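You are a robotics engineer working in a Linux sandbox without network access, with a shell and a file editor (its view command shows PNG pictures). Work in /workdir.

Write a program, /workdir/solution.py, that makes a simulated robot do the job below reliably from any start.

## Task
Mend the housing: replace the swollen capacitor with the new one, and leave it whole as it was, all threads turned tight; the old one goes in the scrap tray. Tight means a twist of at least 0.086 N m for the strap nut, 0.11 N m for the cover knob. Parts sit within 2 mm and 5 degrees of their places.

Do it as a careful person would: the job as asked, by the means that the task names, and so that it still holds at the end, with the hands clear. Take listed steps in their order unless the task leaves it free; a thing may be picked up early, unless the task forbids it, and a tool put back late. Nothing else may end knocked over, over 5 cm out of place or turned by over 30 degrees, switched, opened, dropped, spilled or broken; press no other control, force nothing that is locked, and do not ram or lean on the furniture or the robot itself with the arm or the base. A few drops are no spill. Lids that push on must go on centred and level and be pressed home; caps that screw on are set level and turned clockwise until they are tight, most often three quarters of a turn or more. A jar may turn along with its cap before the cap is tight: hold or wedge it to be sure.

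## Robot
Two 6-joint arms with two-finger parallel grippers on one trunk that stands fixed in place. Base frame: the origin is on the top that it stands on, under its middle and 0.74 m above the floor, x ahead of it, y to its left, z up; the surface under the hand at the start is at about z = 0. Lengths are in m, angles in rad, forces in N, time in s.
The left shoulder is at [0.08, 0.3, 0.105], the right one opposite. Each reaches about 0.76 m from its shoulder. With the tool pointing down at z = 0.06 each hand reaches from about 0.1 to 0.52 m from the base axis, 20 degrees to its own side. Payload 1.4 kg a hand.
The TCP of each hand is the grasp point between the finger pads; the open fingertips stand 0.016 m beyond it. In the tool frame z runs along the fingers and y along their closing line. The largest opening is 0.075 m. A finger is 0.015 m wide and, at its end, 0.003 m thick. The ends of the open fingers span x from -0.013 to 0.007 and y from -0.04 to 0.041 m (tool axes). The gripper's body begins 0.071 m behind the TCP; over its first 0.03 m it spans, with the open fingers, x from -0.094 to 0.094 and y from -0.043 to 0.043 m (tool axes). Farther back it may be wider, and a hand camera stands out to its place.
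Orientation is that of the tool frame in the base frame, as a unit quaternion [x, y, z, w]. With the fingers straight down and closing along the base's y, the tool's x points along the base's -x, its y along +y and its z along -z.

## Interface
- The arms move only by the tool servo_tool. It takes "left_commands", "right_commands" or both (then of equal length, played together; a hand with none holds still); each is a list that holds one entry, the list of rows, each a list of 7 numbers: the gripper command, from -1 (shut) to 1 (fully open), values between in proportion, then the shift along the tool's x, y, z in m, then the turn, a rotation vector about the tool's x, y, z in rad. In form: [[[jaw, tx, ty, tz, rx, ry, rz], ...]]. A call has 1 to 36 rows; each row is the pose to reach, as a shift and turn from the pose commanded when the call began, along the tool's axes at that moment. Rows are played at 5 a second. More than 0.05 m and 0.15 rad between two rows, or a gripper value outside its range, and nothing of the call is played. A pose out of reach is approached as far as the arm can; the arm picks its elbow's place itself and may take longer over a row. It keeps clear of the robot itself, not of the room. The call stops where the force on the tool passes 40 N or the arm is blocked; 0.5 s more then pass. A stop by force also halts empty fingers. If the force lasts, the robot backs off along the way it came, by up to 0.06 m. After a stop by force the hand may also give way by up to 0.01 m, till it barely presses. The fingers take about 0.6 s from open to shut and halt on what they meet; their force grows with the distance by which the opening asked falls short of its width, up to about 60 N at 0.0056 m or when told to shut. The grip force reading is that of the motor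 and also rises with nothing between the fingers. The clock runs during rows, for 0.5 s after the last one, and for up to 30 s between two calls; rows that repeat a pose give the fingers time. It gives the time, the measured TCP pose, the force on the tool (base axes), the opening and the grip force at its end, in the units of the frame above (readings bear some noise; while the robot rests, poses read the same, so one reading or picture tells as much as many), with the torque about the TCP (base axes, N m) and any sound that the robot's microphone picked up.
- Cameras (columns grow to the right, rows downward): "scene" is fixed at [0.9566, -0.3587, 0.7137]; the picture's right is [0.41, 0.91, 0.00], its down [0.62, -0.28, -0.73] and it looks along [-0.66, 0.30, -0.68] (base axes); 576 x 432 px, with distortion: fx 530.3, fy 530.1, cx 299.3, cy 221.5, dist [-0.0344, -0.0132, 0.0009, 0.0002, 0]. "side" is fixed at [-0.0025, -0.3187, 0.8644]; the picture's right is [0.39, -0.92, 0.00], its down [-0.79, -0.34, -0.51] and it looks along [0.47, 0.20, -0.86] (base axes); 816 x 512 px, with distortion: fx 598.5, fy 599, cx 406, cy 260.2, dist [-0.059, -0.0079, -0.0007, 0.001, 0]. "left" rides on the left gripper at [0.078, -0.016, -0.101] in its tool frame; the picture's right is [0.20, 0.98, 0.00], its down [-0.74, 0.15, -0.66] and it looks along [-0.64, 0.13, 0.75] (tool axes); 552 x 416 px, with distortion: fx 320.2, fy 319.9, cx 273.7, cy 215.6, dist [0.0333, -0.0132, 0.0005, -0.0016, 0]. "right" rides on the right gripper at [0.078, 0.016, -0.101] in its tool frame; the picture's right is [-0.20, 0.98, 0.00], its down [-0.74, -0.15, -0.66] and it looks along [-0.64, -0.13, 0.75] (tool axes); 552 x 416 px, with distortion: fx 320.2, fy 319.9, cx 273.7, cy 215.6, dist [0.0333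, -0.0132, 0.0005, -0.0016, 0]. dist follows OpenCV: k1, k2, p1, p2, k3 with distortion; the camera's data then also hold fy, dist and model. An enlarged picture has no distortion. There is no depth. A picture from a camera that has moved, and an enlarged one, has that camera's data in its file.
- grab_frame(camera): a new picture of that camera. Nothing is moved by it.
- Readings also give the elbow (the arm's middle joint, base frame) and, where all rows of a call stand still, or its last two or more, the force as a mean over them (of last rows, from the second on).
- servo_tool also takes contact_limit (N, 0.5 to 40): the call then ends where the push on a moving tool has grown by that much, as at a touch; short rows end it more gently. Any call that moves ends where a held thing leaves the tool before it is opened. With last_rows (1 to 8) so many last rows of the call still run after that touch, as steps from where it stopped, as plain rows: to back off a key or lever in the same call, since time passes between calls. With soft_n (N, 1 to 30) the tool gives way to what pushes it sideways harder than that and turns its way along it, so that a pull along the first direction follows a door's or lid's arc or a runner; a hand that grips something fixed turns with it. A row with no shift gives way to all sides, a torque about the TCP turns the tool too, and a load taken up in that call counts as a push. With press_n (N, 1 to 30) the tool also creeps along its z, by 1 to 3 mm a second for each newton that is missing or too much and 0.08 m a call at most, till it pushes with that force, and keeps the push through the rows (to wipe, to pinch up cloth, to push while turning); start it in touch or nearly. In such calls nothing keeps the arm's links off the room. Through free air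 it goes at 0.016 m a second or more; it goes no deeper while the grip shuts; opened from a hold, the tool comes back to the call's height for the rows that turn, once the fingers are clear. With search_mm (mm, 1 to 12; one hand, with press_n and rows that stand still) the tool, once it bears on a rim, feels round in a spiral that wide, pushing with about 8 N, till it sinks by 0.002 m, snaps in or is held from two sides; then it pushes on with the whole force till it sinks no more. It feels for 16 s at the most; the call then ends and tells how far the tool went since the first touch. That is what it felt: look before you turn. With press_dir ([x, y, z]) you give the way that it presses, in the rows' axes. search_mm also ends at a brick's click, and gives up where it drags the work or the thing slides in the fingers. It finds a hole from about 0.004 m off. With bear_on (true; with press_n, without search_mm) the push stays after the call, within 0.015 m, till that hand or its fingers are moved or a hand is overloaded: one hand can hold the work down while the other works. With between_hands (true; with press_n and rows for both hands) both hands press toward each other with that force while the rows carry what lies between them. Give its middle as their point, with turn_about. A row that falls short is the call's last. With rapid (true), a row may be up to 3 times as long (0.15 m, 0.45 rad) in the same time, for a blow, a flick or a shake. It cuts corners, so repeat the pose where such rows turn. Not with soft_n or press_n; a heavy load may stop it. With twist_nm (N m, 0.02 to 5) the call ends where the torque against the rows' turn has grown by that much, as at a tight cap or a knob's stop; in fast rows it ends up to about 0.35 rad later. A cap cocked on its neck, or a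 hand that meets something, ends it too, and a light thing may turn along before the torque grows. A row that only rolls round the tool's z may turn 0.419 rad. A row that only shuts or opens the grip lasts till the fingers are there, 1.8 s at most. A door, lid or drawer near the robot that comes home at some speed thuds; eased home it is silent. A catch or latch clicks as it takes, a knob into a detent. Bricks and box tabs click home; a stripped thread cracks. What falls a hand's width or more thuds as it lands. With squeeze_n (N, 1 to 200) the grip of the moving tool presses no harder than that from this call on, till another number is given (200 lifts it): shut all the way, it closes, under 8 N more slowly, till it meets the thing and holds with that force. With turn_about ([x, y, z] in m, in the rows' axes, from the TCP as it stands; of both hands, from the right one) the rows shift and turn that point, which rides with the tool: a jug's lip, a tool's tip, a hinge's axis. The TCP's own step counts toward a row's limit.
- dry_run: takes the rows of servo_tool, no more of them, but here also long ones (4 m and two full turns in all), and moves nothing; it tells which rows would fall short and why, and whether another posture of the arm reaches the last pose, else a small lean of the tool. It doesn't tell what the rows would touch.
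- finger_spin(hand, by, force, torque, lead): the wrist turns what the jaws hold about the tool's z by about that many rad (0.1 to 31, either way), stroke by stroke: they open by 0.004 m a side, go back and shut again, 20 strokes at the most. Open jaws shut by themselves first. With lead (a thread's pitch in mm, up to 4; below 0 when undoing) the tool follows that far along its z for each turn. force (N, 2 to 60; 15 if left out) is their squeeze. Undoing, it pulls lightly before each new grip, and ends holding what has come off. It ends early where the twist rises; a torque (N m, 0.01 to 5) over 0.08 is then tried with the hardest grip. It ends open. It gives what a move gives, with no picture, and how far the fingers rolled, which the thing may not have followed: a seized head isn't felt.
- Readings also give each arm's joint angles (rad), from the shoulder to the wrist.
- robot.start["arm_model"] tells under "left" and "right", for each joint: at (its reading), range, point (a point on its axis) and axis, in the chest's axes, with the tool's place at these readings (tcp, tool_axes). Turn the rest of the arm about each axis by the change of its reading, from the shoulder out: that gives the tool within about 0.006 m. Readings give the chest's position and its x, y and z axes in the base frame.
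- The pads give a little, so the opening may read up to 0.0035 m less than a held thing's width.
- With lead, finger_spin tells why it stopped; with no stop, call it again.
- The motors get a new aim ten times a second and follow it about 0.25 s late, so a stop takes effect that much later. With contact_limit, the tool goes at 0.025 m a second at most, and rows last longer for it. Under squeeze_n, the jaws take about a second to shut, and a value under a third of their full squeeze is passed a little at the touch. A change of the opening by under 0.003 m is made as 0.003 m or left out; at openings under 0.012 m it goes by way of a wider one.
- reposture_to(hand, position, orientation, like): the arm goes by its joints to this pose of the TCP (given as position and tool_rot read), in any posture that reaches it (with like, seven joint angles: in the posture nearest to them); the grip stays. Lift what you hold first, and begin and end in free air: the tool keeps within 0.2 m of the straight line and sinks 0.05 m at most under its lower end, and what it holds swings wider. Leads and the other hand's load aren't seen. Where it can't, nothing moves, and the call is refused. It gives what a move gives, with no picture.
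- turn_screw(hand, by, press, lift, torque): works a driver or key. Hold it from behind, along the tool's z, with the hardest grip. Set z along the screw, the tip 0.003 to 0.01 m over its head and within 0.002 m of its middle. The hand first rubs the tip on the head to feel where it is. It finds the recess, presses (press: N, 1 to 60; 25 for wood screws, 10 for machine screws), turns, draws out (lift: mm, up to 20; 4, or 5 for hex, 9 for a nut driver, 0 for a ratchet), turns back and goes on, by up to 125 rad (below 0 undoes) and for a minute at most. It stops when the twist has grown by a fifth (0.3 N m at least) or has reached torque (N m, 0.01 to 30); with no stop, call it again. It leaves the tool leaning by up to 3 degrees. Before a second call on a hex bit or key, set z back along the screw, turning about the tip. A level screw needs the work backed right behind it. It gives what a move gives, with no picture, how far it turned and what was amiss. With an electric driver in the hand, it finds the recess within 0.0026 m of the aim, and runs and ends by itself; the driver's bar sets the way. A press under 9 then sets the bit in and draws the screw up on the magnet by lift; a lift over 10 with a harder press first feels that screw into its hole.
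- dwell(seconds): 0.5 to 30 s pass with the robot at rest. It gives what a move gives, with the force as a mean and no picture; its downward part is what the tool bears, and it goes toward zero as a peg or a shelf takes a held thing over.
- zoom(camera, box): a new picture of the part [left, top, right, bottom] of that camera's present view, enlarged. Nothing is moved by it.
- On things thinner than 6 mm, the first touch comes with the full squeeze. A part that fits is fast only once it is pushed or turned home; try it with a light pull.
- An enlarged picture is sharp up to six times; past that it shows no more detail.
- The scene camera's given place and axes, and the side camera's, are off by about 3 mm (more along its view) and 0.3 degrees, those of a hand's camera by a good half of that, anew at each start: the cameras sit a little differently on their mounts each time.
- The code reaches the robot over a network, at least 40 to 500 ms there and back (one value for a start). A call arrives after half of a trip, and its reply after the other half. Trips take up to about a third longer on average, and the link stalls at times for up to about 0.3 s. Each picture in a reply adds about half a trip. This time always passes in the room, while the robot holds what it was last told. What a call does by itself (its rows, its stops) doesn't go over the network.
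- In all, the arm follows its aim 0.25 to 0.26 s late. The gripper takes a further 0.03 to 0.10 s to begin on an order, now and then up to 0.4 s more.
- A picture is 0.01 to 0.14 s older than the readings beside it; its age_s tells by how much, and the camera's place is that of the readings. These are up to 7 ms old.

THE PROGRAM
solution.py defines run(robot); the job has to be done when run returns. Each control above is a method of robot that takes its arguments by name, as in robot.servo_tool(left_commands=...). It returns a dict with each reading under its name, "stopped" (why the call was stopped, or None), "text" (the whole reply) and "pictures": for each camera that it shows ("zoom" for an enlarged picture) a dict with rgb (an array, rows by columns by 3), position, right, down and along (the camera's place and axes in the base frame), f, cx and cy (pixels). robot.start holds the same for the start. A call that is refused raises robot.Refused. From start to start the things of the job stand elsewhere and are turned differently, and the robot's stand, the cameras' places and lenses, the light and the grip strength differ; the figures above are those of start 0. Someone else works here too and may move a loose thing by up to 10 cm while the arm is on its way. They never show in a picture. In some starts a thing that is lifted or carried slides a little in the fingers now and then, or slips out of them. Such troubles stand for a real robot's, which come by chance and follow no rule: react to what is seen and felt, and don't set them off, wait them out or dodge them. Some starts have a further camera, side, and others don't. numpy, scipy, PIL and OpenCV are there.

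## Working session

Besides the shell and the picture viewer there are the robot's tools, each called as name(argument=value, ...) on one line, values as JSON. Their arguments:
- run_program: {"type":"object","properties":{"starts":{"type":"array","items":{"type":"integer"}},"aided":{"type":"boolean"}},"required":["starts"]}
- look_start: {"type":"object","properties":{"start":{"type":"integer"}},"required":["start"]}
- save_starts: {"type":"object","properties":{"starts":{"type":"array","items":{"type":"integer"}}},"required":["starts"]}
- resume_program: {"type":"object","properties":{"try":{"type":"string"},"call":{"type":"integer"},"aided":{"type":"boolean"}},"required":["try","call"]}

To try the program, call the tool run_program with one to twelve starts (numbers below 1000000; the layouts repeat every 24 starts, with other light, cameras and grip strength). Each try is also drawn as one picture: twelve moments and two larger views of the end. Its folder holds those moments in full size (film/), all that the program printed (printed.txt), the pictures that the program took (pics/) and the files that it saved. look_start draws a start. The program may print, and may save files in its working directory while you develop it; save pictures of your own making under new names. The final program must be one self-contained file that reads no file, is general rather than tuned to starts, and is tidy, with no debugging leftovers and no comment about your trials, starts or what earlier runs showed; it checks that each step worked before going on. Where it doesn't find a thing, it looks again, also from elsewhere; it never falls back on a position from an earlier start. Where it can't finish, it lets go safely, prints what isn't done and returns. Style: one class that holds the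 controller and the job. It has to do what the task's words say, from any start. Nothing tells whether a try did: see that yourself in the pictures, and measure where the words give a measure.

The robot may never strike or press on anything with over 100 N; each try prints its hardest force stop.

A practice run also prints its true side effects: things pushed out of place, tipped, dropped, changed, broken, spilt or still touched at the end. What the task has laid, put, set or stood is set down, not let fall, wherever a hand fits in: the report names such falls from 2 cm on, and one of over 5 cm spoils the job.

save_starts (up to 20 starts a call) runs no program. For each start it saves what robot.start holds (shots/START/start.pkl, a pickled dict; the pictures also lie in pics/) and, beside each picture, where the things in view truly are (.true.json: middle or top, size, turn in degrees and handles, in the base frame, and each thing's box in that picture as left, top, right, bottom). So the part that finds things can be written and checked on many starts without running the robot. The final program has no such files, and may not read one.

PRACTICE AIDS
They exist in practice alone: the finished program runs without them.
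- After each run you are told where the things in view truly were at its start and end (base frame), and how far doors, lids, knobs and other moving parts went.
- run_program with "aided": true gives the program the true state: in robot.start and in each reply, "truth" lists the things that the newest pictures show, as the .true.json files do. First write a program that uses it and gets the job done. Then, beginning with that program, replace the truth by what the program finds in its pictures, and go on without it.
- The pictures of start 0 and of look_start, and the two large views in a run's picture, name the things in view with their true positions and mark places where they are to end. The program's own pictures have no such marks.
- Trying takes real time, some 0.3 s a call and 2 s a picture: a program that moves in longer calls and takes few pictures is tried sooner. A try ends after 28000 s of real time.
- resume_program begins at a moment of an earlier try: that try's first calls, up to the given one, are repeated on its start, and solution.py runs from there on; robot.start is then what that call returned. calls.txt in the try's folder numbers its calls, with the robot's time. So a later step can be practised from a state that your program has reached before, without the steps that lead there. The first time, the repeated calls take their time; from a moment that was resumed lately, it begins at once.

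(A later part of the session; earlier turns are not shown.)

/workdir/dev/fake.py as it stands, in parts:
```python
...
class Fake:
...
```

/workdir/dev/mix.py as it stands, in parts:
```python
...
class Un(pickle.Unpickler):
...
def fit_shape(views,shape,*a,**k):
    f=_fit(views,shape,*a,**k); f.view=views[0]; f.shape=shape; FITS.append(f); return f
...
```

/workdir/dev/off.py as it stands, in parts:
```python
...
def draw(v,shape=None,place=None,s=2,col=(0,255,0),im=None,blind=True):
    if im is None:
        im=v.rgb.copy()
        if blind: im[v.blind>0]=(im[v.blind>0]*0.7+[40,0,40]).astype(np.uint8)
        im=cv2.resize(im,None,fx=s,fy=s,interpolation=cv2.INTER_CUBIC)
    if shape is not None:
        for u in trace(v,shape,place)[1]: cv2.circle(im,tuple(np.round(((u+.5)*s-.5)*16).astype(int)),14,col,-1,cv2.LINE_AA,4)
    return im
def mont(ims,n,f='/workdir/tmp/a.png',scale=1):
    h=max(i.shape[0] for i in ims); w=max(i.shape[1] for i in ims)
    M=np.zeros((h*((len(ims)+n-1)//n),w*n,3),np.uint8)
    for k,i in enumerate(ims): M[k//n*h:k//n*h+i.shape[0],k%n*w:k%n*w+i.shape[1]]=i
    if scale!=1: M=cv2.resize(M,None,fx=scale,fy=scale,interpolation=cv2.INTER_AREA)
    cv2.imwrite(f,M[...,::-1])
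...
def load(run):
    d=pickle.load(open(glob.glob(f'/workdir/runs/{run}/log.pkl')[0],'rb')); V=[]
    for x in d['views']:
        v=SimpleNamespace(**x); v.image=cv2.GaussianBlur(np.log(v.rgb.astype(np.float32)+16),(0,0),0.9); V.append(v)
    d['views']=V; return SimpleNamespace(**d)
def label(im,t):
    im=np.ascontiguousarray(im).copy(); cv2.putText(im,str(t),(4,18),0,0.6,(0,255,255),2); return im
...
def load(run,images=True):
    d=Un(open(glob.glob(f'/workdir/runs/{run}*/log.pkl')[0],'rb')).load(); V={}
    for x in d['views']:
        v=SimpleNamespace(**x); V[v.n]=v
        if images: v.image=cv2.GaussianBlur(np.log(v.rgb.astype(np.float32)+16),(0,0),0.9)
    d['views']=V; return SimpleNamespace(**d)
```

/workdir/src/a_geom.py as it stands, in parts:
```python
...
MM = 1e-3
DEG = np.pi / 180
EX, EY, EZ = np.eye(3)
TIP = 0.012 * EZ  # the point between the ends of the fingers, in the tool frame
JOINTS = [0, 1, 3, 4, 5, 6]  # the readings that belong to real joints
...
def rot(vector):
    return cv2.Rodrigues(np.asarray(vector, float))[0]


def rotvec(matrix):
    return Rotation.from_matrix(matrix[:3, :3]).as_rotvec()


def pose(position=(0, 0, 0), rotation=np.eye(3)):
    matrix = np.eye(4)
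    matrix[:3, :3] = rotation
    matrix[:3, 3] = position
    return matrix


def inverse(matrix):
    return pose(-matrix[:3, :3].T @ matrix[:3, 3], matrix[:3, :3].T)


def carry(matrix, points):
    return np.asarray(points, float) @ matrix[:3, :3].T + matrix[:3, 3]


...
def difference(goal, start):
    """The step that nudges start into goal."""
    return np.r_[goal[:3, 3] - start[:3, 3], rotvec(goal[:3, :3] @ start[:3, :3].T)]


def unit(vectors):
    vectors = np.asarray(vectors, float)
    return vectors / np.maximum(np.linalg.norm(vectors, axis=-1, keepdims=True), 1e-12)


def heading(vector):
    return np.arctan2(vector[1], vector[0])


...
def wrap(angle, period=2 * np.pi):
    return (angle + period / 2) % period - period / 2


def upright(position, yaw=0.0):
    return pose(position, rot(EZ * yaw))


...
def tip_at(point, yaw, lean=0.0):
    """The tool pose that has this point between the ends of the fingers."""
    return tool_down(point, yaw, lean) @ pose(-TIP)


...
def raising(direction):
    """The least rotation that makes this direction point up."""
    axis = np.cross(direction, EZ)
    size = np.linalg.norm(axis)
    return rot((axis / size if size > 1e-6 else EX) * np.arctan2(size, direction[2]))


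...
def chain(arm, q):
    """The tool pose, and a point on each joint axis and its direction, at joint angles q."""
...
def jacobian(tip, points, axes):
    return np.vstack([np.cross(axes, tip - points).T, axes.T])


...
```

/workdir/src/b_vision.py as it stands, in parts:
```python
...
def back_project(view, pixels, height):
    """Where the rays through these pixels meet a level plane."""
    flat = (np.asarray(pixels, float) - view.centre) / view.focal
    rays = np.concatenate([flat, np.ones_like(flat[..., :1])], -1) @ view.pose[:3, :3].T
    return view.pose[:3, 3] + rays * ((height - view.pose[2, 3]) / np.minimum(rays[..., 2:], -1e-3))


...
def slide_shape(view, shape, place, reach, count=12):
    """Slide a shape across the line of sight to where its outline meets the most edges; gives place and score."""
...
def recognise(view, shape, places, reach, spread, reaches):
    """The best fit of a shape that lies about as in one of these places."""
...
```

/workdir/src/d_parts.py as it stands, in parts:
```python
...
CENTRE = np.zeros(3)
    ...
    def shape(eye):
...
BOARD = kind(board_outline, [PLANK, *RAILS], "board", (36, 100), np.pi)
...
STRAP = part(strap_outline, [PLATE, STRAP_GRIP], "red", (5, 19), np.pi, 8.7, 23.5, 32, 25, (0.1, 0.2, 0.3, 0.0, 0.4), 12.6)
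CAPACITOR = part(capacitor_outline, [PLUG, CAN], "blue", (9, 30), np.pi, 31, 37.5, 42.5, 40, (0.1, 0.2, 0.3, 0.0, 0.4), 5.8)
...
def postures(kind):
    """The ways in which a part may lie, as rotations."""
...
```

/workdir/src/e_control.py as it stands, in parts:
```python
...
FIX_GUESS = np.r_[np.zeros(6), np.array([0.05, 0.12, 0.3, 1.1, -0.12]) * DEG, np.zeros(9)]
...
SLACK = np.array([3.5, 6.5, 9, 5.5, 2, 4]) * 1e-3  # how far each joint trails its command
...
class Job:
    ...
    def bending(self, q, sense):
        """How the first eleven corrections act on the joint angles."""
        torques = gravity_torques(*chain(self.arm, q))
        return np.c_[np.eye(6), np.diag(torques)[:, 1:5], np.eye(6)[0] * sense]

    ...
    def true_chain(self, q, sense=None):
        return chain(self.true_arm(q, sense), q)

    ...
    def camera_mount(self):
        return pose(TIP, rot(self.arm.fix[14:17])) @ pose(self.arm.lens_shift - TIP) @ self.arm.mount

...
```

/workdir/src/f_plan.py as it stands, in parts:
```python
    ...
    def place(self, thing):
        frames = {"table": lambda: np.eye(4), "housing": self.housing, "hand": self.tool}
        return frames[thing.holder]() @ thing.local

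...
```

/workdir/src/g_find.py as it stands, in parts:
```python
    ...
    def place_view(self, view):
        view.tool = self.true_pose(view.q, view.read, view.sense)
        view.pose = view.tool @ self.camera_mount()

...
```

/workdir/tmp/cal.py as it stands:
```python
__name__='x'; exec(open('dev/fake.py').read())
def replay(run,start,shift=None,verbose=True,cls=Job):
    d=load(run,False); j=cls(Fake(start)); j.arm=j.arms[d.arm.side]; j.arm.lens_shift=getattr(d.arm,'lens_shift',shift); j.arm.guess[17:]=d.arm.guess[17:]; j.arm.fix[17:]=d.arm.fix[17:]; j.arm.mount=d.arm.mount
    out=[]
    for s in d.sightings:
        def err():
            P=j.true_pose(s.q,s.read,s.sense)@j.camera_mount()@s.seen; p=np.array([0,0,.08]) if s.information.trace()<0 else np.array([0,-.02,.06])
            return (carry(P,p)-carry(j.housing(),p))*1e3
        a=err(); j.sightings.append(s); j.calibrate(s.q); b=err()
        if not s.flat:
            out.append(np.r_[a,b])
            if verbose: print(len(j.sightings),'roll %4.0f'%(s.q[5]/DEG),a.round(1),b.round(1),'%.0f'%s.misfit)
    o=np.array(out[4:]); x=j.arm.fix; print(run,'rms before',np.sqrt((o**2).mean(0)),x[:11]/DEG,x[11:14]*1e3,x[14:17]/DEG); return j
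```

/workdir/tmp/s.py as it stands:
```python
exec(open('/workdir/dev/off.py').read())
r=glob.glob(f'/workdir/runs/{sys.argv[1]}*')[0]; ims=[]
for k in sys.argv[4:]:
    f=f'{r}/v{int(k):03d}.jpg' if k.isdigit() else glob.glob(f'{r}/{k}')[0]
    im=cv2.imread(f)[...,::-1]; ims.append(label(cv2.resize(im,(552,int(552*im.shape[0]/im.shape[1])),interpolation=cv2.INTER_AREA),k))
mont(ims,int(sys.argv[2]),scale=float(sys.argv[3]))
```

View /workdir/tmp/a.png

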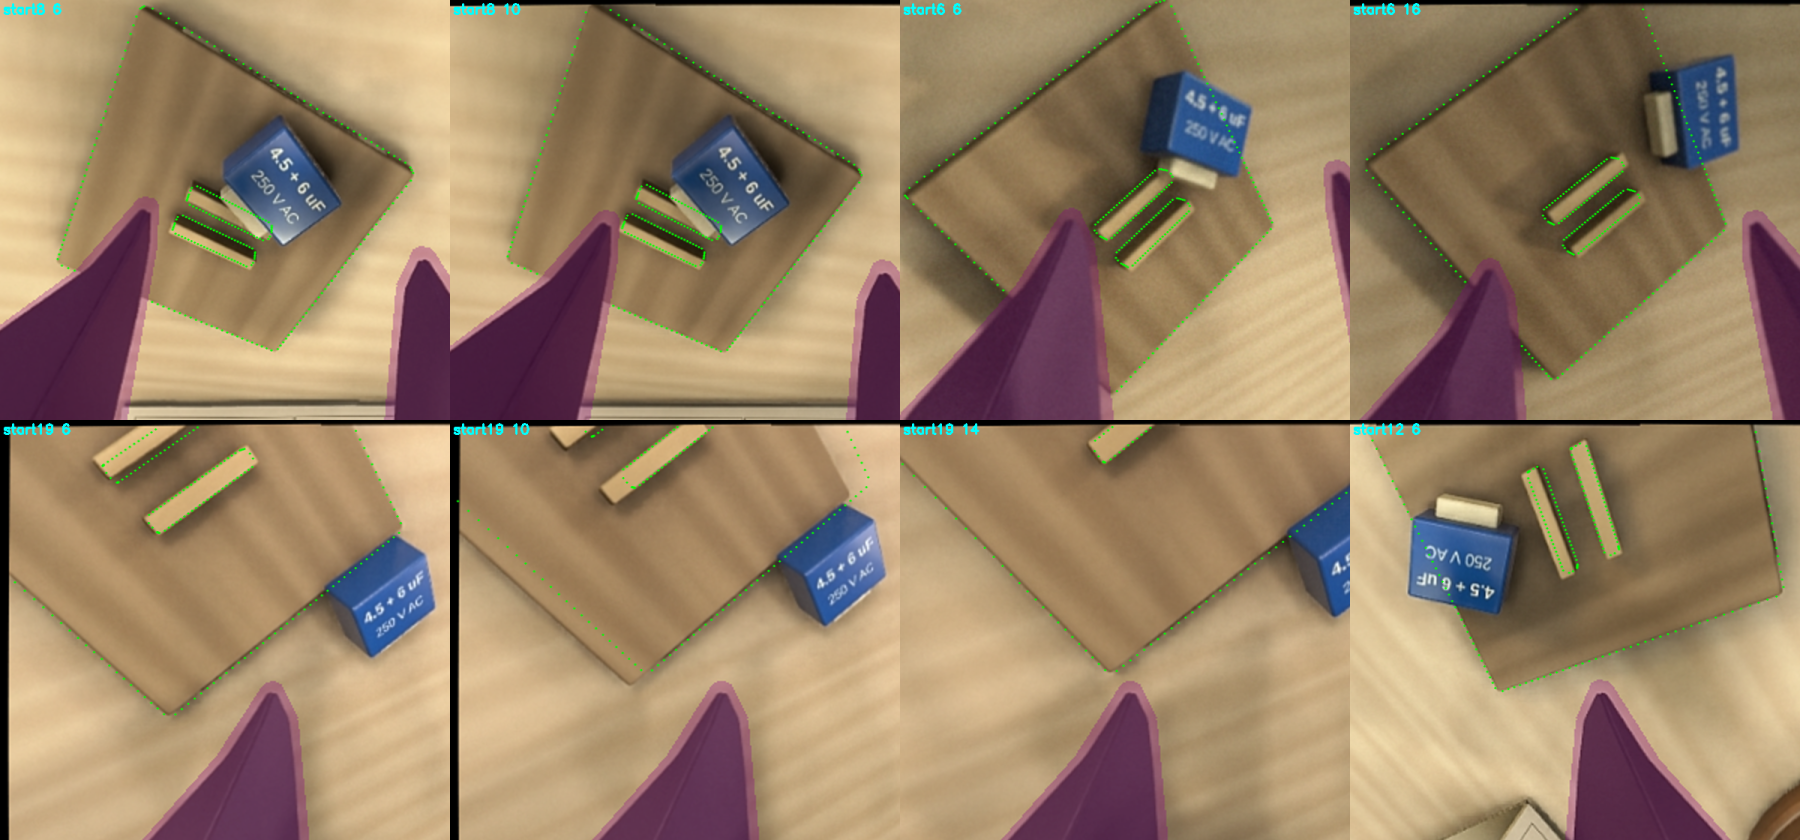

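```bash
cd /workdir; cat > tmp/t9.py <<'E'
exec(open('tmp/cal.py').read())
np.set_printoptions(precision=1,suppress=True,linewidth=190)
d=load('031_start8'); j=Job(Fake(8)); j.arm=d.arm
print(j.arm.fix[:11]/DEG,j.arm.fix[11:14]*1e3,j.arm.fix[14:17]/DEG,j.arm.fix[17:19]*1e3,j.arm.lens_shift*1e3)
print(open('runs/031_start8/printed.txt').read()[:300])
b=d.truth['spares board']; B=upright(np.array(b['centre'])*(1,1,0),b['yaw']*DEG)
for n in (6,10):
    v=d.views[n]; j.place_view(v); turns = [B @ upright(CENTRE, yaw) for yaw in np.arange(0, np.pi, 9 * DEG)]
    fit = recognise(v, BOARD.outline, turns, .025, np.r_[0.02, 0.02, 0.02, 0.02, 0.02, 0.1], np.array([6, 4, 2, 1.5]) * MM); print(n,v.q,fit.support,(fit.place[:3,3]-B[:3,3])*1e3,v.pose[:3,3]*1e3,v.focal,v.size)
m=np.array([-.16,.14,.024])
for n in (7,8,9,11,12,13):
    v=d.views[n]; j.place_view(v)
    best=None
    for dep in (-.02,0,.02):
        mid=back_project(v,v.size/2,.024); mid=mid+dep*unit(mid-v.pose[:3,3])
        if n==7: P=[pose(mid - turn @ CAPACITOR.middle, turn) for turn in postures(CAPACITOR)]
        else: P=[pose(mid-R@CAPACITOR.middle,R)]
        for p in sorted((slide_shape(v,CAPACITOR.outline,p,.025) for p in P),key=lambda e:-e[1])[:4]:
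            f=fit_shape([v],CAPACITOR.outline,p[0],np.r_[.02,.02,.02,.1,.1,.1],np.array([4,3,2,1.5,1,.7])*MM)
            if best is None or f.support>best.support: best=f
    if n==7: R=best.place[:3,:3]
    print(n,v.q.round(2).tolist(),'%.2f'%best.support,carry(best.place,CAPACITOR.middle)*1e3,'cam',v.pose[:3,3]*1e3,v.focal)
E
python3 tmp/t9.py; grep -h -i "new cap" runs/031_start8/pics/*.json 2>/dev/null | head -2; ls runs/031_start8/pics | head -5
```

```text
[-1.4  0.4 -0.3  1.7 -0.6 -3.  -0.   0.1  0.4  0.9 -0.1] [1.3 0.6 0.4] [0.  0.2 0. ] [202.8  52.4] [-2.6 -0.4  3.1]
Trying again: the new capacitor is not where it was.
Trying again: the new capacitor is not where it was.
Trying again: the new capacitor is not where it was.
Trying again: the nut 2 is not where it was.
Trying again: the knob is not where it was.
Trying again: there is no place to leave the knob.
T
6 [ 2.5 -0.1  1.9  1.2  1.6  0.1] 0.7609305485160955 [-7.8 -5.8  5.6] [-57.1 227.6 206.3] [320.2 319.9] [552 416]
10 [ 2.5 -0.1  1.9  1.2  1.6  0.1] 0.7489244018681447 [-7.5 -6.   5.5] [-55.1 224.3 209.9] [320.2 319.9] [552 416]
7 [2.49, -0.05, 1.94, 1.23, 1.58, 0.06] 0.97 [-114.8  162.8   27.4] cam [-57.2 227.8 206.3] [1007.1 1007.1]
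8 [1.77, -0.47, 2.52, 0.9, 0.58, -1.32] 1.00 [-113.3  162.6   24.3] cam [ 40.5 164.9  65.6] [933.4 933.4]
9 [1.74, -0.49, 2.58, 0.88, 0.57, -1.33] 0.97 [-112.3  164.    24.3] cam [ 44.2 172.6  56.3] [844.6 844.6]
11 [2.46, -0.06, 1.92, 1.24, 1.58, 0.05] 0.95 [-114.3  162.3   27.2] cam [-55.  224.3 210. ] [995.9 995.9]
12 [2.6, -0.04, 2.06, 1.1, 1.57, -0.55] 1.00 [-115.1  163.1   27.9] cam [-34.9 175.6 173.8] [1029.7 1029.7]
13 [2.61, -0.03, 2.12, 1.02, 1.58, -0.56] 1.00 [-115.3  162.5   27.9] cam [-34.5 176.7 154.6] [909.4 909.4]
000_left.json
000_left.png
000_right.json
000_right.png
000_scene.json
```

```bash
cd /workdir; cat > tmp/t10.py <<'E'
exec(open('tmp/cal.py').read())
from scipy.optimize import minimize
np.set_printoptions(precision=2,suppress=True,linewidth=190)
def build(run,start,truth=True):
    d=load(run,False); j=Job(Fake(start)); j.arm=arm=d.arm; T=d.truth; rows=[]
    Q=np.array([np.array(c['rd'][arm.side+'_joint angles'])[JOINTS] for c in d.calls])
    for s in d.sightings:
        tool,points,axes=j.true_chain(s.q,s.sense); tool=tool@inverse(chain(arm,s.q)[0])@s.read; cam=tool@j.camera_mount(); P=cam@s.seen; p=P[:3,3]
        Jq=jacobian(p,points,axes); k=np.abs(Q-s.q).max(1).argmin(); lead=(d.calls[k]['lead']/SLACK).clip(-1,1)
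        G={}
        G['off']=Jq; G['flex']=(Jq@j.bending(s.q,s.sense))[:,6:10]; G['play0']=Jq[:,:1]*s.sense; G['play']=(Jq*lead)[:,1:]
        G['shift']=np.r_[tool[:3,:3],np.zeros((3,3))]; G['cam']=jacobian(p,carry(tool,TIP),tool[:3,:3].T)
        G['gain']=Jq*(s.q-arm.at); G['sin']=np.c_[Jq*np.sin(s.q),Jq*np.cos(s.q)]; G['sin2']=np.c_[Jq*np.sin(2*s.q),Jq*np.cos(2*s.q)]
        G['tilt']=jacobian(p,points[:1],np.eye(3)[:2]); G['basez']=np.eye(6)[:,2:3]; G['basexy']=np.eye(6)[:,:2]
        R=np.eye(3); mis=[];tr=[]
        for i in range(6):
            R=R@rot(arm.axes[i]*(s.q-arm.at)[i]); mis.append(jacobian(p,points[i:i+1],R.T)); tr.append(np.r_[R,np.zeros((3,3))])
        G['mis']=np.hstack(mis); G['len']=np.hstack(tr[:5])
        ray=unit(p-cam[:3,3]); G['scale']=np.r_[p-cam[:3,3],0,0,0][:,None]; G['camrot']=jacobian(p,cam[:3,3],cam[:3,:3].T)
        turn=np.kron(np.eye(2),cam[:3,:3]); C=np.linalg.inv(turn@s.information@turn.T+1e-3*np.eye(6))
        if s.flat:
            t=min((T[n] for n in('spares board','scrap tray') if n in T),key=lambda t:np.linalg.norm(np.array(t['centre'])-p)); y=heading(P[:3,0])
            W=upright(np.array(t['centre'])*(1,1,0),y+wrap(t['yaw']*DEG-y,np.pi/2)); C=C+np.diag([.7*MM,.7*MM,.7*MM,.4*DEG,.4*DEG,.7*DEG])**2; G['h']=np.zeros((6,3))
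            if np.linalg.norm(W[:3,3]-p)>.025 or np.abs(rotvec(raising(P[:3,2]))).max()>2*DEG: continue
        else:
            h=T['brown switch housing']; y=arm.fix[19]; W=upright(np.array(h['centre'])*(1,1,0),y); G['h']=-np.eye(6)[:,[0,1,5]]; C=C+np.diag([.1*MM]*3+[.1*DEG]*3)**2
        e=difference(W,P)
        e=e+np.hstack([G['off'],G['flex'],G['play0'],G['shift'],G['cam']])@(arm.fix-FIX_GUESS)[:17]
        rows.append((e,C,G,Jq,s))
    return rows
D=[build(*a) for a in(('031_start8',8),('031_start12',12),('029_start0',0),('031_start6',6),('031_start19',19))]
print([len(x) for x in D])
base=dict(off=1.5*DEG,flex=np.array([.03,.05,.1,.3])*DEG,play0=.05*DEG,shift=MM,cam=.2*DEG,h=np.array([.4*MM,.4*MM,.05]))
def ev(H,noise=.02*DEG,show=False):
    tot=0
    for rows in D:
        e=np.concatenate([r[0] for r in rows]); A=np.hstack([np.vstack([r[2][k] for r in rows])*H[k] for k in H]); K=A@A.T
        for i,r in enumerate(rows): K[6*i:6*i+6,6*i:6*i+6]+=r[1]+r[3]@r[3].T*noise**2
        a=np.linalg.solve(K,e); tot+=-.5*e@a-.5*np.linalg.slogdet(K)[1]
        if show:
            x=A.T@a; o=0; out=[]
            for k in H:
                n=rows[0][2][k].shape[1]; v=x[o:o+n]*H[k]; o+=n
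                if k in show: out.append('%s %s'%(k,v/(MM if k in('shift','len','basez','basexy','h') else .01 if k=='scale' else DEG)))
            print('  chi %.1f'%(e@a/len(e)),*out)
    return tot
if __name__=='x' and len(sys.argv)<2:
  b=ev(base); print('base',b)
  for k,u in dict(play=DEG,gain=DEG,sin=DEG,sin2=DEG,tilt=DEG,basez=3*MM,basexy=5*MM,mis=DEG,len=3*MM,scale=.01,camrot=DEG).items():
    print(k,[(f,round(ev(dict(base,**{k:u*f}))-b)) for f in (.03,.1,.3,1)])
E
python3 tmp/t10.py
```

```text
Traceback (most recent call last):
  File "/workdir/tmp/t10.py", line 31, in <module>
    D=[build(*a) for a in(('031_start8',8),('031_start12',12),('029_start0',0),('031_start6',6),('031_start19',19))]
       ~~~~~^^^^
  File "/workdir/tmp/t10.py", line 8, in build
    tool,points,axes=j.true_chain(s.q,s.sense); tool=tool@inverse(chain(arm,s.q)[0])@s.read; cam=tool@j.camera_mount(); P=cam@s.seen; p=P[:3,3]
                                                                                                      ~~~~~~~~~~~~~~^^
  File "<string>", line 96, in camera_mount
AttributeError: 'types.SimpleNamespace' object has no attribute 'lens_shift'
```

```bash
cd /workdir; sed -i "s/('029_start0',0)/('030',0)/" tmp/t10.py; ls -d runs/03*; python3 tmp/t10.py
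```

```text
runs/030_start0
runs/031_start12
runs/031_start19
runs/031_start6
runs/031_start8Traceback (most recent call last):
  File "/workdir/tmp/t10.py", line 31, in <module>
    D=[build(*a) for a in(('031_start8',8),('031_start12',12),('030',0),('031_start6',6),('031_start19',19))]
       ~~~~~^^^^
  File "/workdir/tmp/t10.py", line 8, in build
    tool,points,axes=j.true_chain(s.q,s.sense); tool=tool@inverse(chain(arm,s.q)[0])@s.read; cam=tool@j.camera_mount(); P=cam@s.seen; p=P[:3,3]
                                                                                                      ~~~~~~~~~~~~~~^^
  File "<string>", line 96, in camera_mount
AttributeError: 'types.SimpleNamespace' object has no attribute 'lens_shift'
```

```bash
cd /workdir; sed -i "s/,('030',0)//" tmp/t10.py; python3 tmp/t10.py
```

```text
[38, 31, 6, 7]
base 1612.9892610392808
play [(0.03, 53), (0.1, 57), (0.3, 47), (1, 32)]
gain [(0.03, 22), (0.1, 92), (0.3, 172), (1, 194)]
sin [(0.03, 23), (0.1, 105), (0.3, 203), (1, 251)]
sin2 [(0.03, 74), (0.1, 198), (0.3, 273), (1, 267)]
tilt [(0.03, 58), (0.1, 199), (0.3, 266), (1, 283)]
basez [(0.03, 1), (0.1, 7), (0.3, 27), (1, 46)]
basexy [(0.03, 31), (0.1, 177), (0.3, 318), (1, 356)]
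mis [(0.03, 35), (0.1, 75), (0.3, 106), (1, 118)]
len [(0.03, 14), (0.1, 84), (0.3, 199), (1, 302)]
scale [(0.03, 15), (0.1, 88), (0.3, 159), (1, 173)]
camrot [(0.03, 0), (0.1, 0), (0.3, -3), (1, -12)]
```

```bash
cd /workdir; cat > tmp/t11.py <<'E'
import sys; sys.argv.append('x'); exec(open('tmp/t10.py').read())
H=dict(base); U=dict(play=DEG,gain=DEG,sin=DEG,sin2=DEG,tilt=DEG,basez=3*MM,basexy=5*MM,mis=DEG,len=3*MM,scale=.01,camrot=DEG)
for it in range(6):
    b=ev(H); sc={(k,f):ev(dict(H,**{k:u*f}))-b for k,u in U.items() if k not in H for f in (.03,.1,.3,1,2)}
    top=sorted(sc,key=lambda k:-sc[k]); seen=[]; 
    print(round(b),[(k,round(sc[k])) for k in top if k[0] not in seen and not seen.append(k[0])][:6]); H[top[0][0]]=U[top[0][0]]*top[0][1]
ev(H,show=('off','flex','play0','play','tilt','basez','basexy','scale','shift','cam'))
E
python3 tmp/t11.py
```

```text
[38, 31, 6, 7]
1613 [(('basexy', 1), 356), (('len', 2), 316), (('tilt', 2), 284), (('sin2', 0.3), 273), (('sin', 1), 251), (('gain', 1), 194)]
1969 [(('tilt', 1), 266), (('len', 2), 235), (('sin2', 0.3), 219), (('sin', 1), 203), (('gain', 1), 147), (('scale', 1), 139)]
2235 [(('sin2', 0.3), 184), (('len', 2), 180), (('sin', 1), 167), (('scale', 1), 129), (('gain', 1), 125), (('mis', 0.3), 45)]
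2419 [(('len', 1), 55), (('basez', 2), 54), (('play', 0.03), 21), (('mis', 0.3), 9), (('scale', 1), 5), (('sin', 0.1), 1)]
2475 [(('play', 0.03), 21), (('scale', 2), 13), (('mis', 0.1), 3), (('sin', 0.1), 3), (('gain', 0.1), 2), (('basez', 1), 1)]
2496 [(('scale', 2), 14), (('mis', 0.1), 3), (('sin', 0.1), 3), (('gain', 0.1), 2), (('basez', 2), 1), (('camrot', 0.03), 0)]
  chi 2.0 off [-0.53 -0.01 -0.66  2.21 -1.6  -3.26] flex [-0.02  0.01  0.07  0.06] play0 [0.02] shift [-0.59  1.1   0.49] cam [0.02 0.04 0.06] basexy [9.75 0.26] tilt [ 0.09 -0.81] play [-0.04  0.01 -0.02 -0.01  0.01] scale [-1.65]
  chi 1.6 off [-0.2  -0.13 -1.07  0.5  -2.71  4.54] flex [-0.   -0.    0.06  0.02] play0 [0.05] shift [-1.07  0.87  0.37] cam [-0.22  0.17 -0.09] basexy [0.9  6.24] tilt [ 0.72 -0.8 ] play [ 0.02  0.01 -0.01  0.05  0.01] scale [-1.22]
  chi 1.4 off [-0.25  0.26 -0.8   1.94 -0.06 -0.13] flex [-0.01 -0.01  0.01  0.01] play0 [-0.01] shift [ 0.17  1.15 -0.06] cam [-0.01 -0.06 -0.04] basexy [ 6.06 -1.16] tilt [-0.5   0.76] play [-0.03  0.01 -0.    0.   -0.  ] scale [-1.18]
  chi 2.8 off [ 0.26 -0.09 -0.77  1.89 -0.78  2.65] flex [-0.01  0.01  0.04 -0.  ] play0 [-0.04] shift [0.15 0.25 0.09] cam [ 0.02 -0.29  0.04] basexy [ 7.21 -3.13] tilt [-0.22  0.19] play [-0.    0.    0.03 -0.02 -0.  ] scale [-2.54]
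```

```bash
cd /workdir; cat > tmp/t11.py <<'E'
import sys; sys.argv.append('x'); exec(open('tmp/t10.py').read())
for rows in D:
    for r in rows:
        for i in range(5): r[2]['len%d'%i]=r[2]['len'][:,3*i:3*i+3]
        for i in range(6): r[2]['sin2%d'%i]=r[2]['sin2'][:,[i,i+6]]
H=dict(base,basexy=6*MM,tilt=.7*DEG,basez=5*MM); U=dict(play=DEG,gain=DEG,sin=DEG,sin2=DEG,mis=DEG,len=3*MM,scale=.01,camrot=DEG,**{'len%d'%i:3*MM for i in range(5)},**{'sin2%d'%i:DEG for i in range(6)})
for it in range(4):
    b=ev(H); sc={(k,f):ev(dict(H,**{k:u*f}))-b for k,u in U.items() if k not in H for f in (.03,.1,.3,1,2)}
    top=sorted(sc,key=lambda k:-sc[k]); seen=[]; 
    print(round(b),[(k,round(sc[k])) for k in top if k[0] not in seen and not seen.append(k[0])][:8]); 
    ev(H,show=('tilt','basez','basexy','scale','shift','off')) if it==0 else 0
    H[top[0][0]]=U[top[0][0]]*top[0][1]
print([(n,round(ev(H,n*DEG))) for n in (.005,.01,.02,.04,.06,.1)])
E
python3 tmp/t11.py
```

```text
[38, 31, 6, 7]
2257 [(('sin2', 0.3), 217), (('sin', 1), 209), (('gain', 1), 182), (('sin22', 1), 182), (('scale', 1), 166), (('len', 2), 160), (('len2', 2), 97), (('sin21', 1), 60)]
  chi 3.3 off [-0.34  0.83 -0.66  2.29 -1.13 -3.11] shift [ 0.96  0.86 -0.53] basexy [9.16 0.2 ] tilt [-0.05 -0.69] basez [-3.91]
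  chi 2.9 off [-0.46 -0.23 -0.3   0.11 -2.53  4.07] shift [-0.19  0.37 -0.  ] basexy [0.14 6.93] tilt [ 0.93 -0.78] basez [-2.78]
  chi 2.6 off [-0.23  0.61 -2.67  3.71  0.08 -0.14] shift [ 1.13  1.34 -1.74] basexy [ 4.89 -0.61] tilt [-0.23  0.4 ] basez [-3.02]
  chi 5.1 off [ 0.19 -0.34 -0.11  2.4  -1.    2.3 ] shift [ 1.51  0.49 -1.75] basexy [12.46 -5.89] tilt [-0.39  0.1 ] basez [-2.08]
2474 [(('play', 0.03), 19), (('scale', 2), 18), (('len', 0.3), 9), (('mis', 0.1), 6), (('len2', 1), 5), (('len4', 0.1), 3), (('sin', 0.1), 2), (('gain', 0.03), 2)]
2493 [(('scale', 2), 19), (('len', 0.3), 11), (('mis', 0.3), 7), (('len2', 1), 6), (('len4', 0.3), 5), (('sin', 0.1), 2), (('len1', 0.3), 2), (('gain', 0.03), 2)]
2512 [(('len', 0.3), 7), (('mis', 0.1), 4), (('sin', 0.1), 3), (('len4', 0.3), 3), (('gain', 0.1), 3), (('len1', 0.3), 3), (('len2', 0.3), 2), (('sin21', 0.3), 1)]
[(0.005, 2337), (0.01, 2408), (0.02, 2520), (0.04, 2590), (0.06, 2589), (0.1, 2549)]
```

```bash
cd /workdir; cat > tmp/t11.py <<'E'
import sys; sys.argv.append('x'); exec(open('tmp/t10.py').read())
def freq(k):
    for rows in D:
        for r in rows: r[2]['sin2']=np.c_[r[3]*np.sin(k*r[4].q),r[3]*np.cos(k*r[4].q)]
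H=dict(base,basexy=6*MM,tilt=.7*DEG,basez=3*MM,sin2=.3*DEG,play=.03*DEG,scale=.02)
for k in (1,1.5,2,3,4,6):
    freq(k); print(k,[(a,round(ev(dict(H,sin2=a*DEG),.04*DEG))) for a in (.05,.1,.2,.4,.8,1.5)])
freq(2); b=ev(H,.04*DEG)
print({k:round(ev({a:v for a,v in H.items() if a!=k},.04*DEG)-b) for k in H})
ev(H,.04*DEG,show=('tilt','basez','basexy','scale','flex','sin2'))
E
python3 tmp/t11.py
```

```text
[38, 31, 6, 7]
1 [(0.05, 2558), (0.1, 2565), (0.2, 2576), (0.4, 2587), (0.8, 2587), (1.5, 2577)]
1.5 [(0.05, 2556), (0.1, 2565), (0.2, 2577), (0.4, 2583), (0.8, 2576), (1.5, 2559)]
2 [(0.05, 2561), (0.1, 2573), (0.2, 2584), (0.4, 2585), (0.8, 2572), (1.5, 2552)]
3 [(0.05, 2566), (0.1, 2578), (0.2, 2584), (0.4, 2577), (0.8, 2558), (1.5, 2535)]
4 [(0.05, 2572), (0.1, 2584), (0.2, 2585), (0.4, 2573), (0.8, 2552), (1.5, 2528)]
6 [(0.05, 2571), (0.1, 2576), (0.2, 2570), (0.4, 2554), (0.8, 2531), (1.5, 2507)]
{'off': -387, 'flex': 0, 'play0': -6, 'shift': -13, 'cam': -29, 'h': -35, 'basexy': -206, 'tilt': -122, 'basez': -37, 'sin2': -35, 'play': -4, 'scale': -10}
  chi 1.3 flex [-0.02 -0.02  0.06  0.03] basexy [ 9.24 -0.35] tilt [ 0.03 -0.78] basez [-8.33] sin2 [ 0.2  -0.12  0.1   0.35  0.13 -0.15  0.19  0.16  0.13 -0.   -0.29 -0.06] scale [-1.48]
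  chi 1.1 flex [ 0.   -0.01  0.03 -0.01] basexy [-0.44  7.19] tilt [ 0.71 -0.8 ] basez [-6.36] sin2 [-0.14  0.17 -0.2   0.03 -0.04 -0.08  0.28 -0.06  0.13  0.02 -0.18  0.03] scale [-0.79]
  chi 1.4 flex [-0.01 -0.01  0.01  0.01] basexy [ 3.39 -1.32] tilt [-0.35  0.47] basez [0.41] sin2 [-0.19 -0.33 -0.35  0.16  0.02 -0.    0.18  0.25  0.46 -0.24  0.    0.01] scale [-1.51]
  chi 2.9 flex [-0.    0.01  0.04  0.  ] basexy [ 5.62 -4.66] tilt [-0.02  0.13] basez [-0.68] sin2 [-0.2   0.38 -0.12  0.28  0.01  0.09  0.12  0.77 -0.35  0.06  0.03  0.19] scale [-1.73]
```

```bash
cd /workdir; python3 tmp/s.py 031_start8 3 1 47 61 63 65 60 64; tail -25 runs/031_start12/trace.txt | grep -v stroke | cut -c1-170;  grep "strap" runs/031_start12/trace.txt | cut -c1-170
```

```text
326 694   sight  nut 2 d[-0.4  0.3  0.3] r[0. 0. 0.] sup 0.86 n97 v53 err[ 6. -7.  2.]
328 697  grasp nut 2 16.3/17.0 lean 12
332 705   sight_held  nut 2 d[-1.7 -0.1 -0.2] r[-0.1  0.6  0. ] sup 0.89 n46 v55
332 705   sight_housing  housing d[-0.6  1.2  0. ] r[ 0.  0. -0.] sup 0.87 n397 v55 err[ 6. -4. -1.] mis 40
337 713   press 3 -> 1.1 off [ 0.3 -0.1] F [-0.4 -1.3  6.1]
338 717  release nut 2 housing [ 31.2 -31.2  57.6] tilt 0
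345 733   sight_housing  housing d[ 0.7 -1.5  0. ] r[ 0.   0.  -0.1] sup 0.87 n313 v56 err[ 7. -5. -1.] mis 24
357 770   sight_housing  housing d[-0.3  0.3  0. ] r[ 0.  0. -0.] sup 0.85 n316 v57 err[ 6. -5. -1.] mis 17
367 809   sight_housing  housing d[ 0.1 -0.2  0. ] r[ 0.  0. -0.] sup 0.86 n316 v58 err[ 7. -5. -1.] mis 17
368 815    call stopped in row 11 (left hand): the torque grew by the amount F [0.5 2.2 0.4] Tz -0.07
370 820    call stopped in row 7 (left hand): the torque grew by the amount  F [0.8 1.5 0.5] Tz -0.14
372 823 == STEP 13 fit the nut 1 real 590
372 823 !! Unfinished the hand cannot hold the nut 1 so as to fit it @ put_on>fetch
236 563 == STEP 8 take the strap off real 408
246 576  grasp strap 23.2/23.5 lean 5
250 582   sight_held  strap d[-1.5  0.1  0.4] r[-1.9 -0.7 -1. ] sup 0.95 n121 v40
253 587  release strap table [143.9 -99.8   1.8] tilt 0
299 656 == STEP 11 fit the strap real 467
302 660   sight  strap d[ 1.3  0.3 -0.8] r[ 0.   0.  -1.2] sup 0.99 n177 v48 err[ 7. -6.  1.]
304 662   sight  strap d[-0.3  0.3  0.2] r[0. 0. 0.] sup 1.00 n168 v49 err[ 7. -6.  1.]
309 669  grasp strap 23.2/23.5 lean 6
313 674   sight_held  strap d[-1.8  0.1 -0.4] r[-0.6  0.5 -0.1] sup 0.97 n122 v51
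318 683  release strap housing [  0.  -31.2  55.3] tilt 0[ WARN:0@0.259] global loadsave.cpp:275 findDecoder imread_('/workdir/runs/031_start8/v060.jpg'): can't open/read file: check file path/integrity
Traceback (most recent call last):
  File "/workdir/tmp/s.py", line 5, in <module>
    im=cv2.imread(f)[...,::-1]; ims.append(label(cv2.resize(im,(552,int(552*im.shape[0]/im.shape[1])),interpolation=cv2.INTER_AREA),k))
       ~~~~~~~~~~~~~^^^^^^^^^^
TypeError: 'NoneType' object is not subscriptable
```

View /workdir/tmp/a.png

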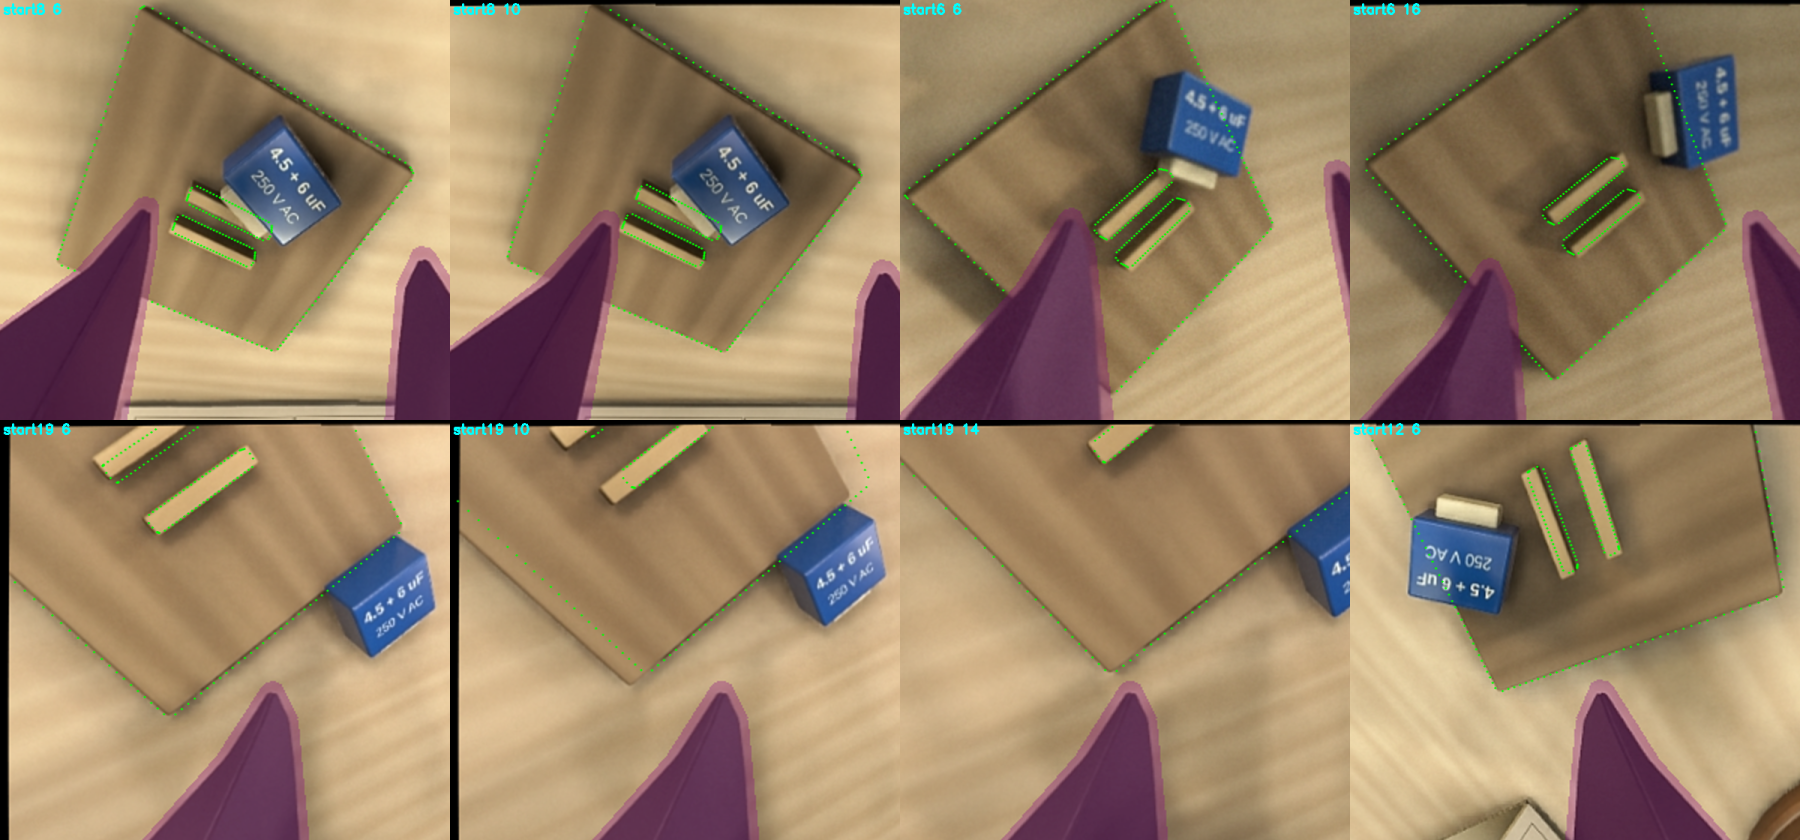

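```bash
cd /workdir; cat > tmp/t8.py <<'E'
exec(open('tmp/cal.py').read())
np.set_printoptions(precision=1,suppress=True,linewidth=190)
d=load('031_start8'); j=Job(Fake(8)); j.arm=d.arm; ims=[]
ck=Un(open('runs/031_start8/9.ck','rb')).load()
for n in (47,61,63,65):
    v=d.views[n]; v.pose=j.camera_mount(); best=None
    for yaw in (np.pi/2,):
        L=inverse(tip_at(STRAP.hold*EZ,yaw,.1))
        f=fit_shape([v],STRAP.outline,L,np.r_[2 * MM, 0.5 * MM, 0.8 * MM, 0.02, 0.03, 0.02], np.array([2, 1.2, 0.8, 0.6,.6]) * MM)
        g=fit_shape([v],STRAP.outline,f.place,np.r_[2 * MM, 2 * MM, 2 * MM, 0.1, 0.1, 0.1], np.array([2, 1.2, 0.8, 0.6,.6]) * MM)
        for x in f,g: e=difference(x.place,L); print(n,'%.2f'%x.support,e[:3]*1e3,e[3:]/DEG,'sd',np.sqrt(np.diag(np.linalg.inv(x.information)))*np.r_[[1e3]*3,[1/DEG]*3])
    ims.append(label(draw(v,STRAP.outline,f.place,s=1),n))
mont(ims,2,scale=.9); print(ims[0].shape)
E
python3 tmp/t8.py
```

```text
47 0.99 [ 0.6  0.1 -0.4] [-0.3 -1.8 -0.1] sd [0.2 0.1 0.3 1.2 0.7 0.7]
47 0.99 [ 0.5  0.1 -0.5] [-0.4 -2.4 -0.2] sd [0.2 0.1 0.3 1.2 0.7 0.7]
61 0.86 [ 1.4  0.2 -0.2] [-0.5  2.6 -0.1] sd [0.3 0.1 0.4 1.3 0.6 0.8]
61 0.86 [ 1.5  0.2 -0.3] [-0.6  3.  -0.2] sd [0.3 0.1 0.4 1.3 0.6 0.8]
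63 0.84 [ 1.2 -0.4 -0.6] [ 1.2  2.5 -0.9] sd [0.3 0.2 0.5 1.4 0.6 0.9]
63 0.87 [ 1.7 -0.3 -1.4] [3.2 3.2 0.4] sd [0.4 0.1 0.5 1.3 0.6 0.8]
65 0.85 [ 0.9  0.2 -1.5] [-1.   1.8  0.3] sd [0.3 0.1 0.4 1.4 0.7 0.9]
65 0.85 [ 1.3  0.2 -2. ] [-0.6  2.6  0.5] sd [0.3 0.1 0.4 1.3 0.6 0.8]
(417, 552, 3)
```

View /workdir/tmp/a.png

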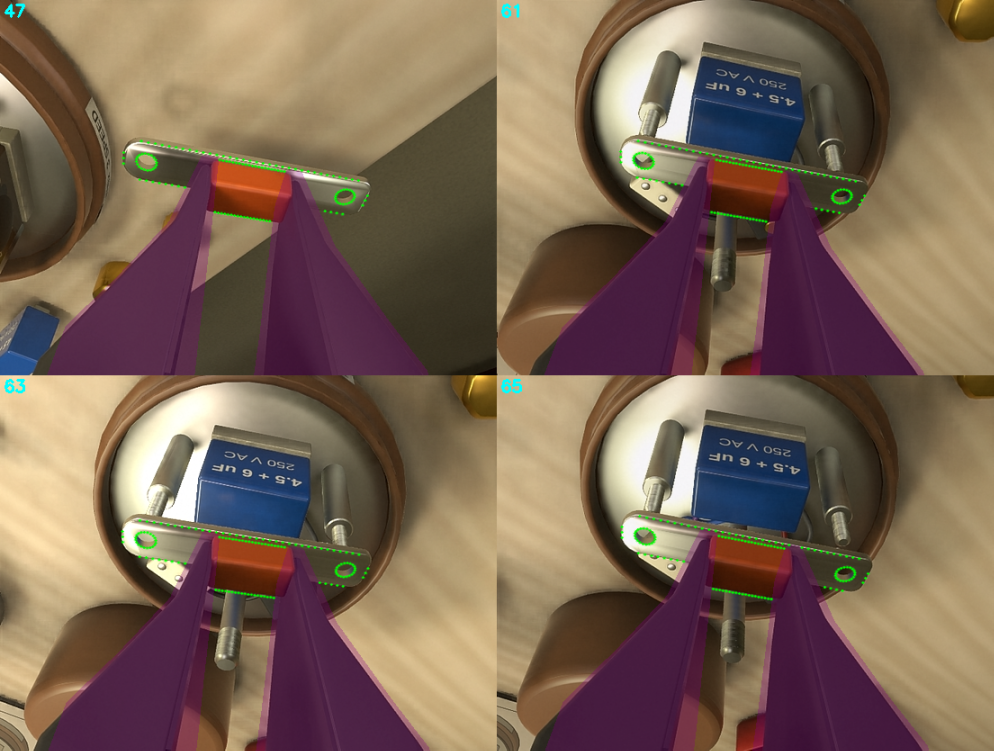

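```bash
cd /workdir; python3 tmp/s.py 031_start19 4 0.6 7 8 9 12 13 14 15 && cp tmp/a.png tmp/b.png && python3 tmp/s.py 031_start6 4 0.6 8 9 11 14 && python3 -c "
import cv2,numpy as np
a,b=cv2.imread('tmp/b.png'),cv2.imread('tmp/a.png'); w=min(a.shape[1],b.shape[1]); cv2.imwrite('tmp/a.png',np.vstack([a[:,:w],b[:,:w]]))"; python3 tmp/c.py 031_start19 19 38 | cut -c1-200; cat tmp/c.py
```

```text
19 t27.1 n1 j0.41 [0. 0. 0.] tip [274.6  80.9  83.8] F [2.  1.2 1.2] Tz 0.02 g52.9 L [-1.7  5.5 -9.   3.8 -2.  -1.3] 
20 t30.8 n14 j0.41 [-6.7  7.9 35.1] tip [301.3  77.1  57.1] F [3.7 0.4 0.6] Tz -0.03 g52.9 L [ 1.9 -6.5  9.  -5.5 -2.  -2.6] 
24 t33.0 n1 j0.41 [0. 0. 0.] tip [300.8  76.9  55.8] F [-2.7 -0.3 -1.3] Tz -0.01 g52.9 L [ 2.  -6.5  7.7 -5.5 -2.  -2.8] 
25 t34.1 n2 j0.41 [-1.5  2.5  0.6] tip [303.2  78.5  50.3] F [8.5 0.7 1.5] Tz 0.03 g52.9 L [ 3.4 -6.5  9.  -5.5  2.   0.4] 
29 t36.3 n1 j1.00 [0. 0. 0.] tip [301.   78.2  38.4] F [8.6 1.7 0.7] Tz -0.01 g75.0 L [ 3.5 -6.5  1.8 -5.1  2.   0.4] 
30 t40.1 n14 j1.00 [ -1.2   6.1 -56.9] tip [263.8  70.2  92.4] F [-4.3  0.2 -1.3] Tz 0.00 g75.0 L [-1.3  6.5  3.5  5.5  2.   4. ] 
33 t43.0 n1 j0.41 [0. 0. 0.] tip [262.7  70.6  91.5] F [ 1.1  0.2 -0.3] Tz 0.06 g52.9 L [-2.   6.5  2.3  1.7  2.   0.8] 
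34 t46.6 n14 j0.41 [ 4.  14.1 46.7] tip [299.3  74.4  68.6] F [-7.7 -1.2 -2.8] Tz -0.04 g52.9 L [ 3.5  6.5 -9.   5.5 -2.  -4. ] 
36 t48.6 n5 j0.41 [17.6 -1.5 29.4] tip [309.3  82.5  38.6] F [-6.4 -1.2 -0.4] Tz 0.03 g52.9 L [ 1.9  6.5 -9.   5.5  0.6  4. ] 
exec(open('/workdir/dev/off.py').read()); np.set_printoptions(precision=1)
d=load(sys.argv[1],False); h=d.arm.side
for c in d.calls:
    if int(sys.argv[2])<=c['n']<=int(sys.argv[3]):
        r=c['rd']; T=inverse(c['housing'])@c['tool'] if len(sys.argv)<5 else c['tool']
        print(c['n'],'t%.1f'%r['t'],'n%d'%len(c['rows']),'j%.2f'%c['rows'][-1][0],np.array(c['rows'][-1][1:4])*1e3,'tip',carry(T,[0,0,.012])*1e3,'F',np.array(r[h+'_wrist_force']),'Tz %.2f'%r[h+'_wrist_torque'][2],'g%.1f'%(r[h+'_finger_gap']*1e3),'L',c['lead']*1e3,''.join(k[0] for k in c['o']))
```

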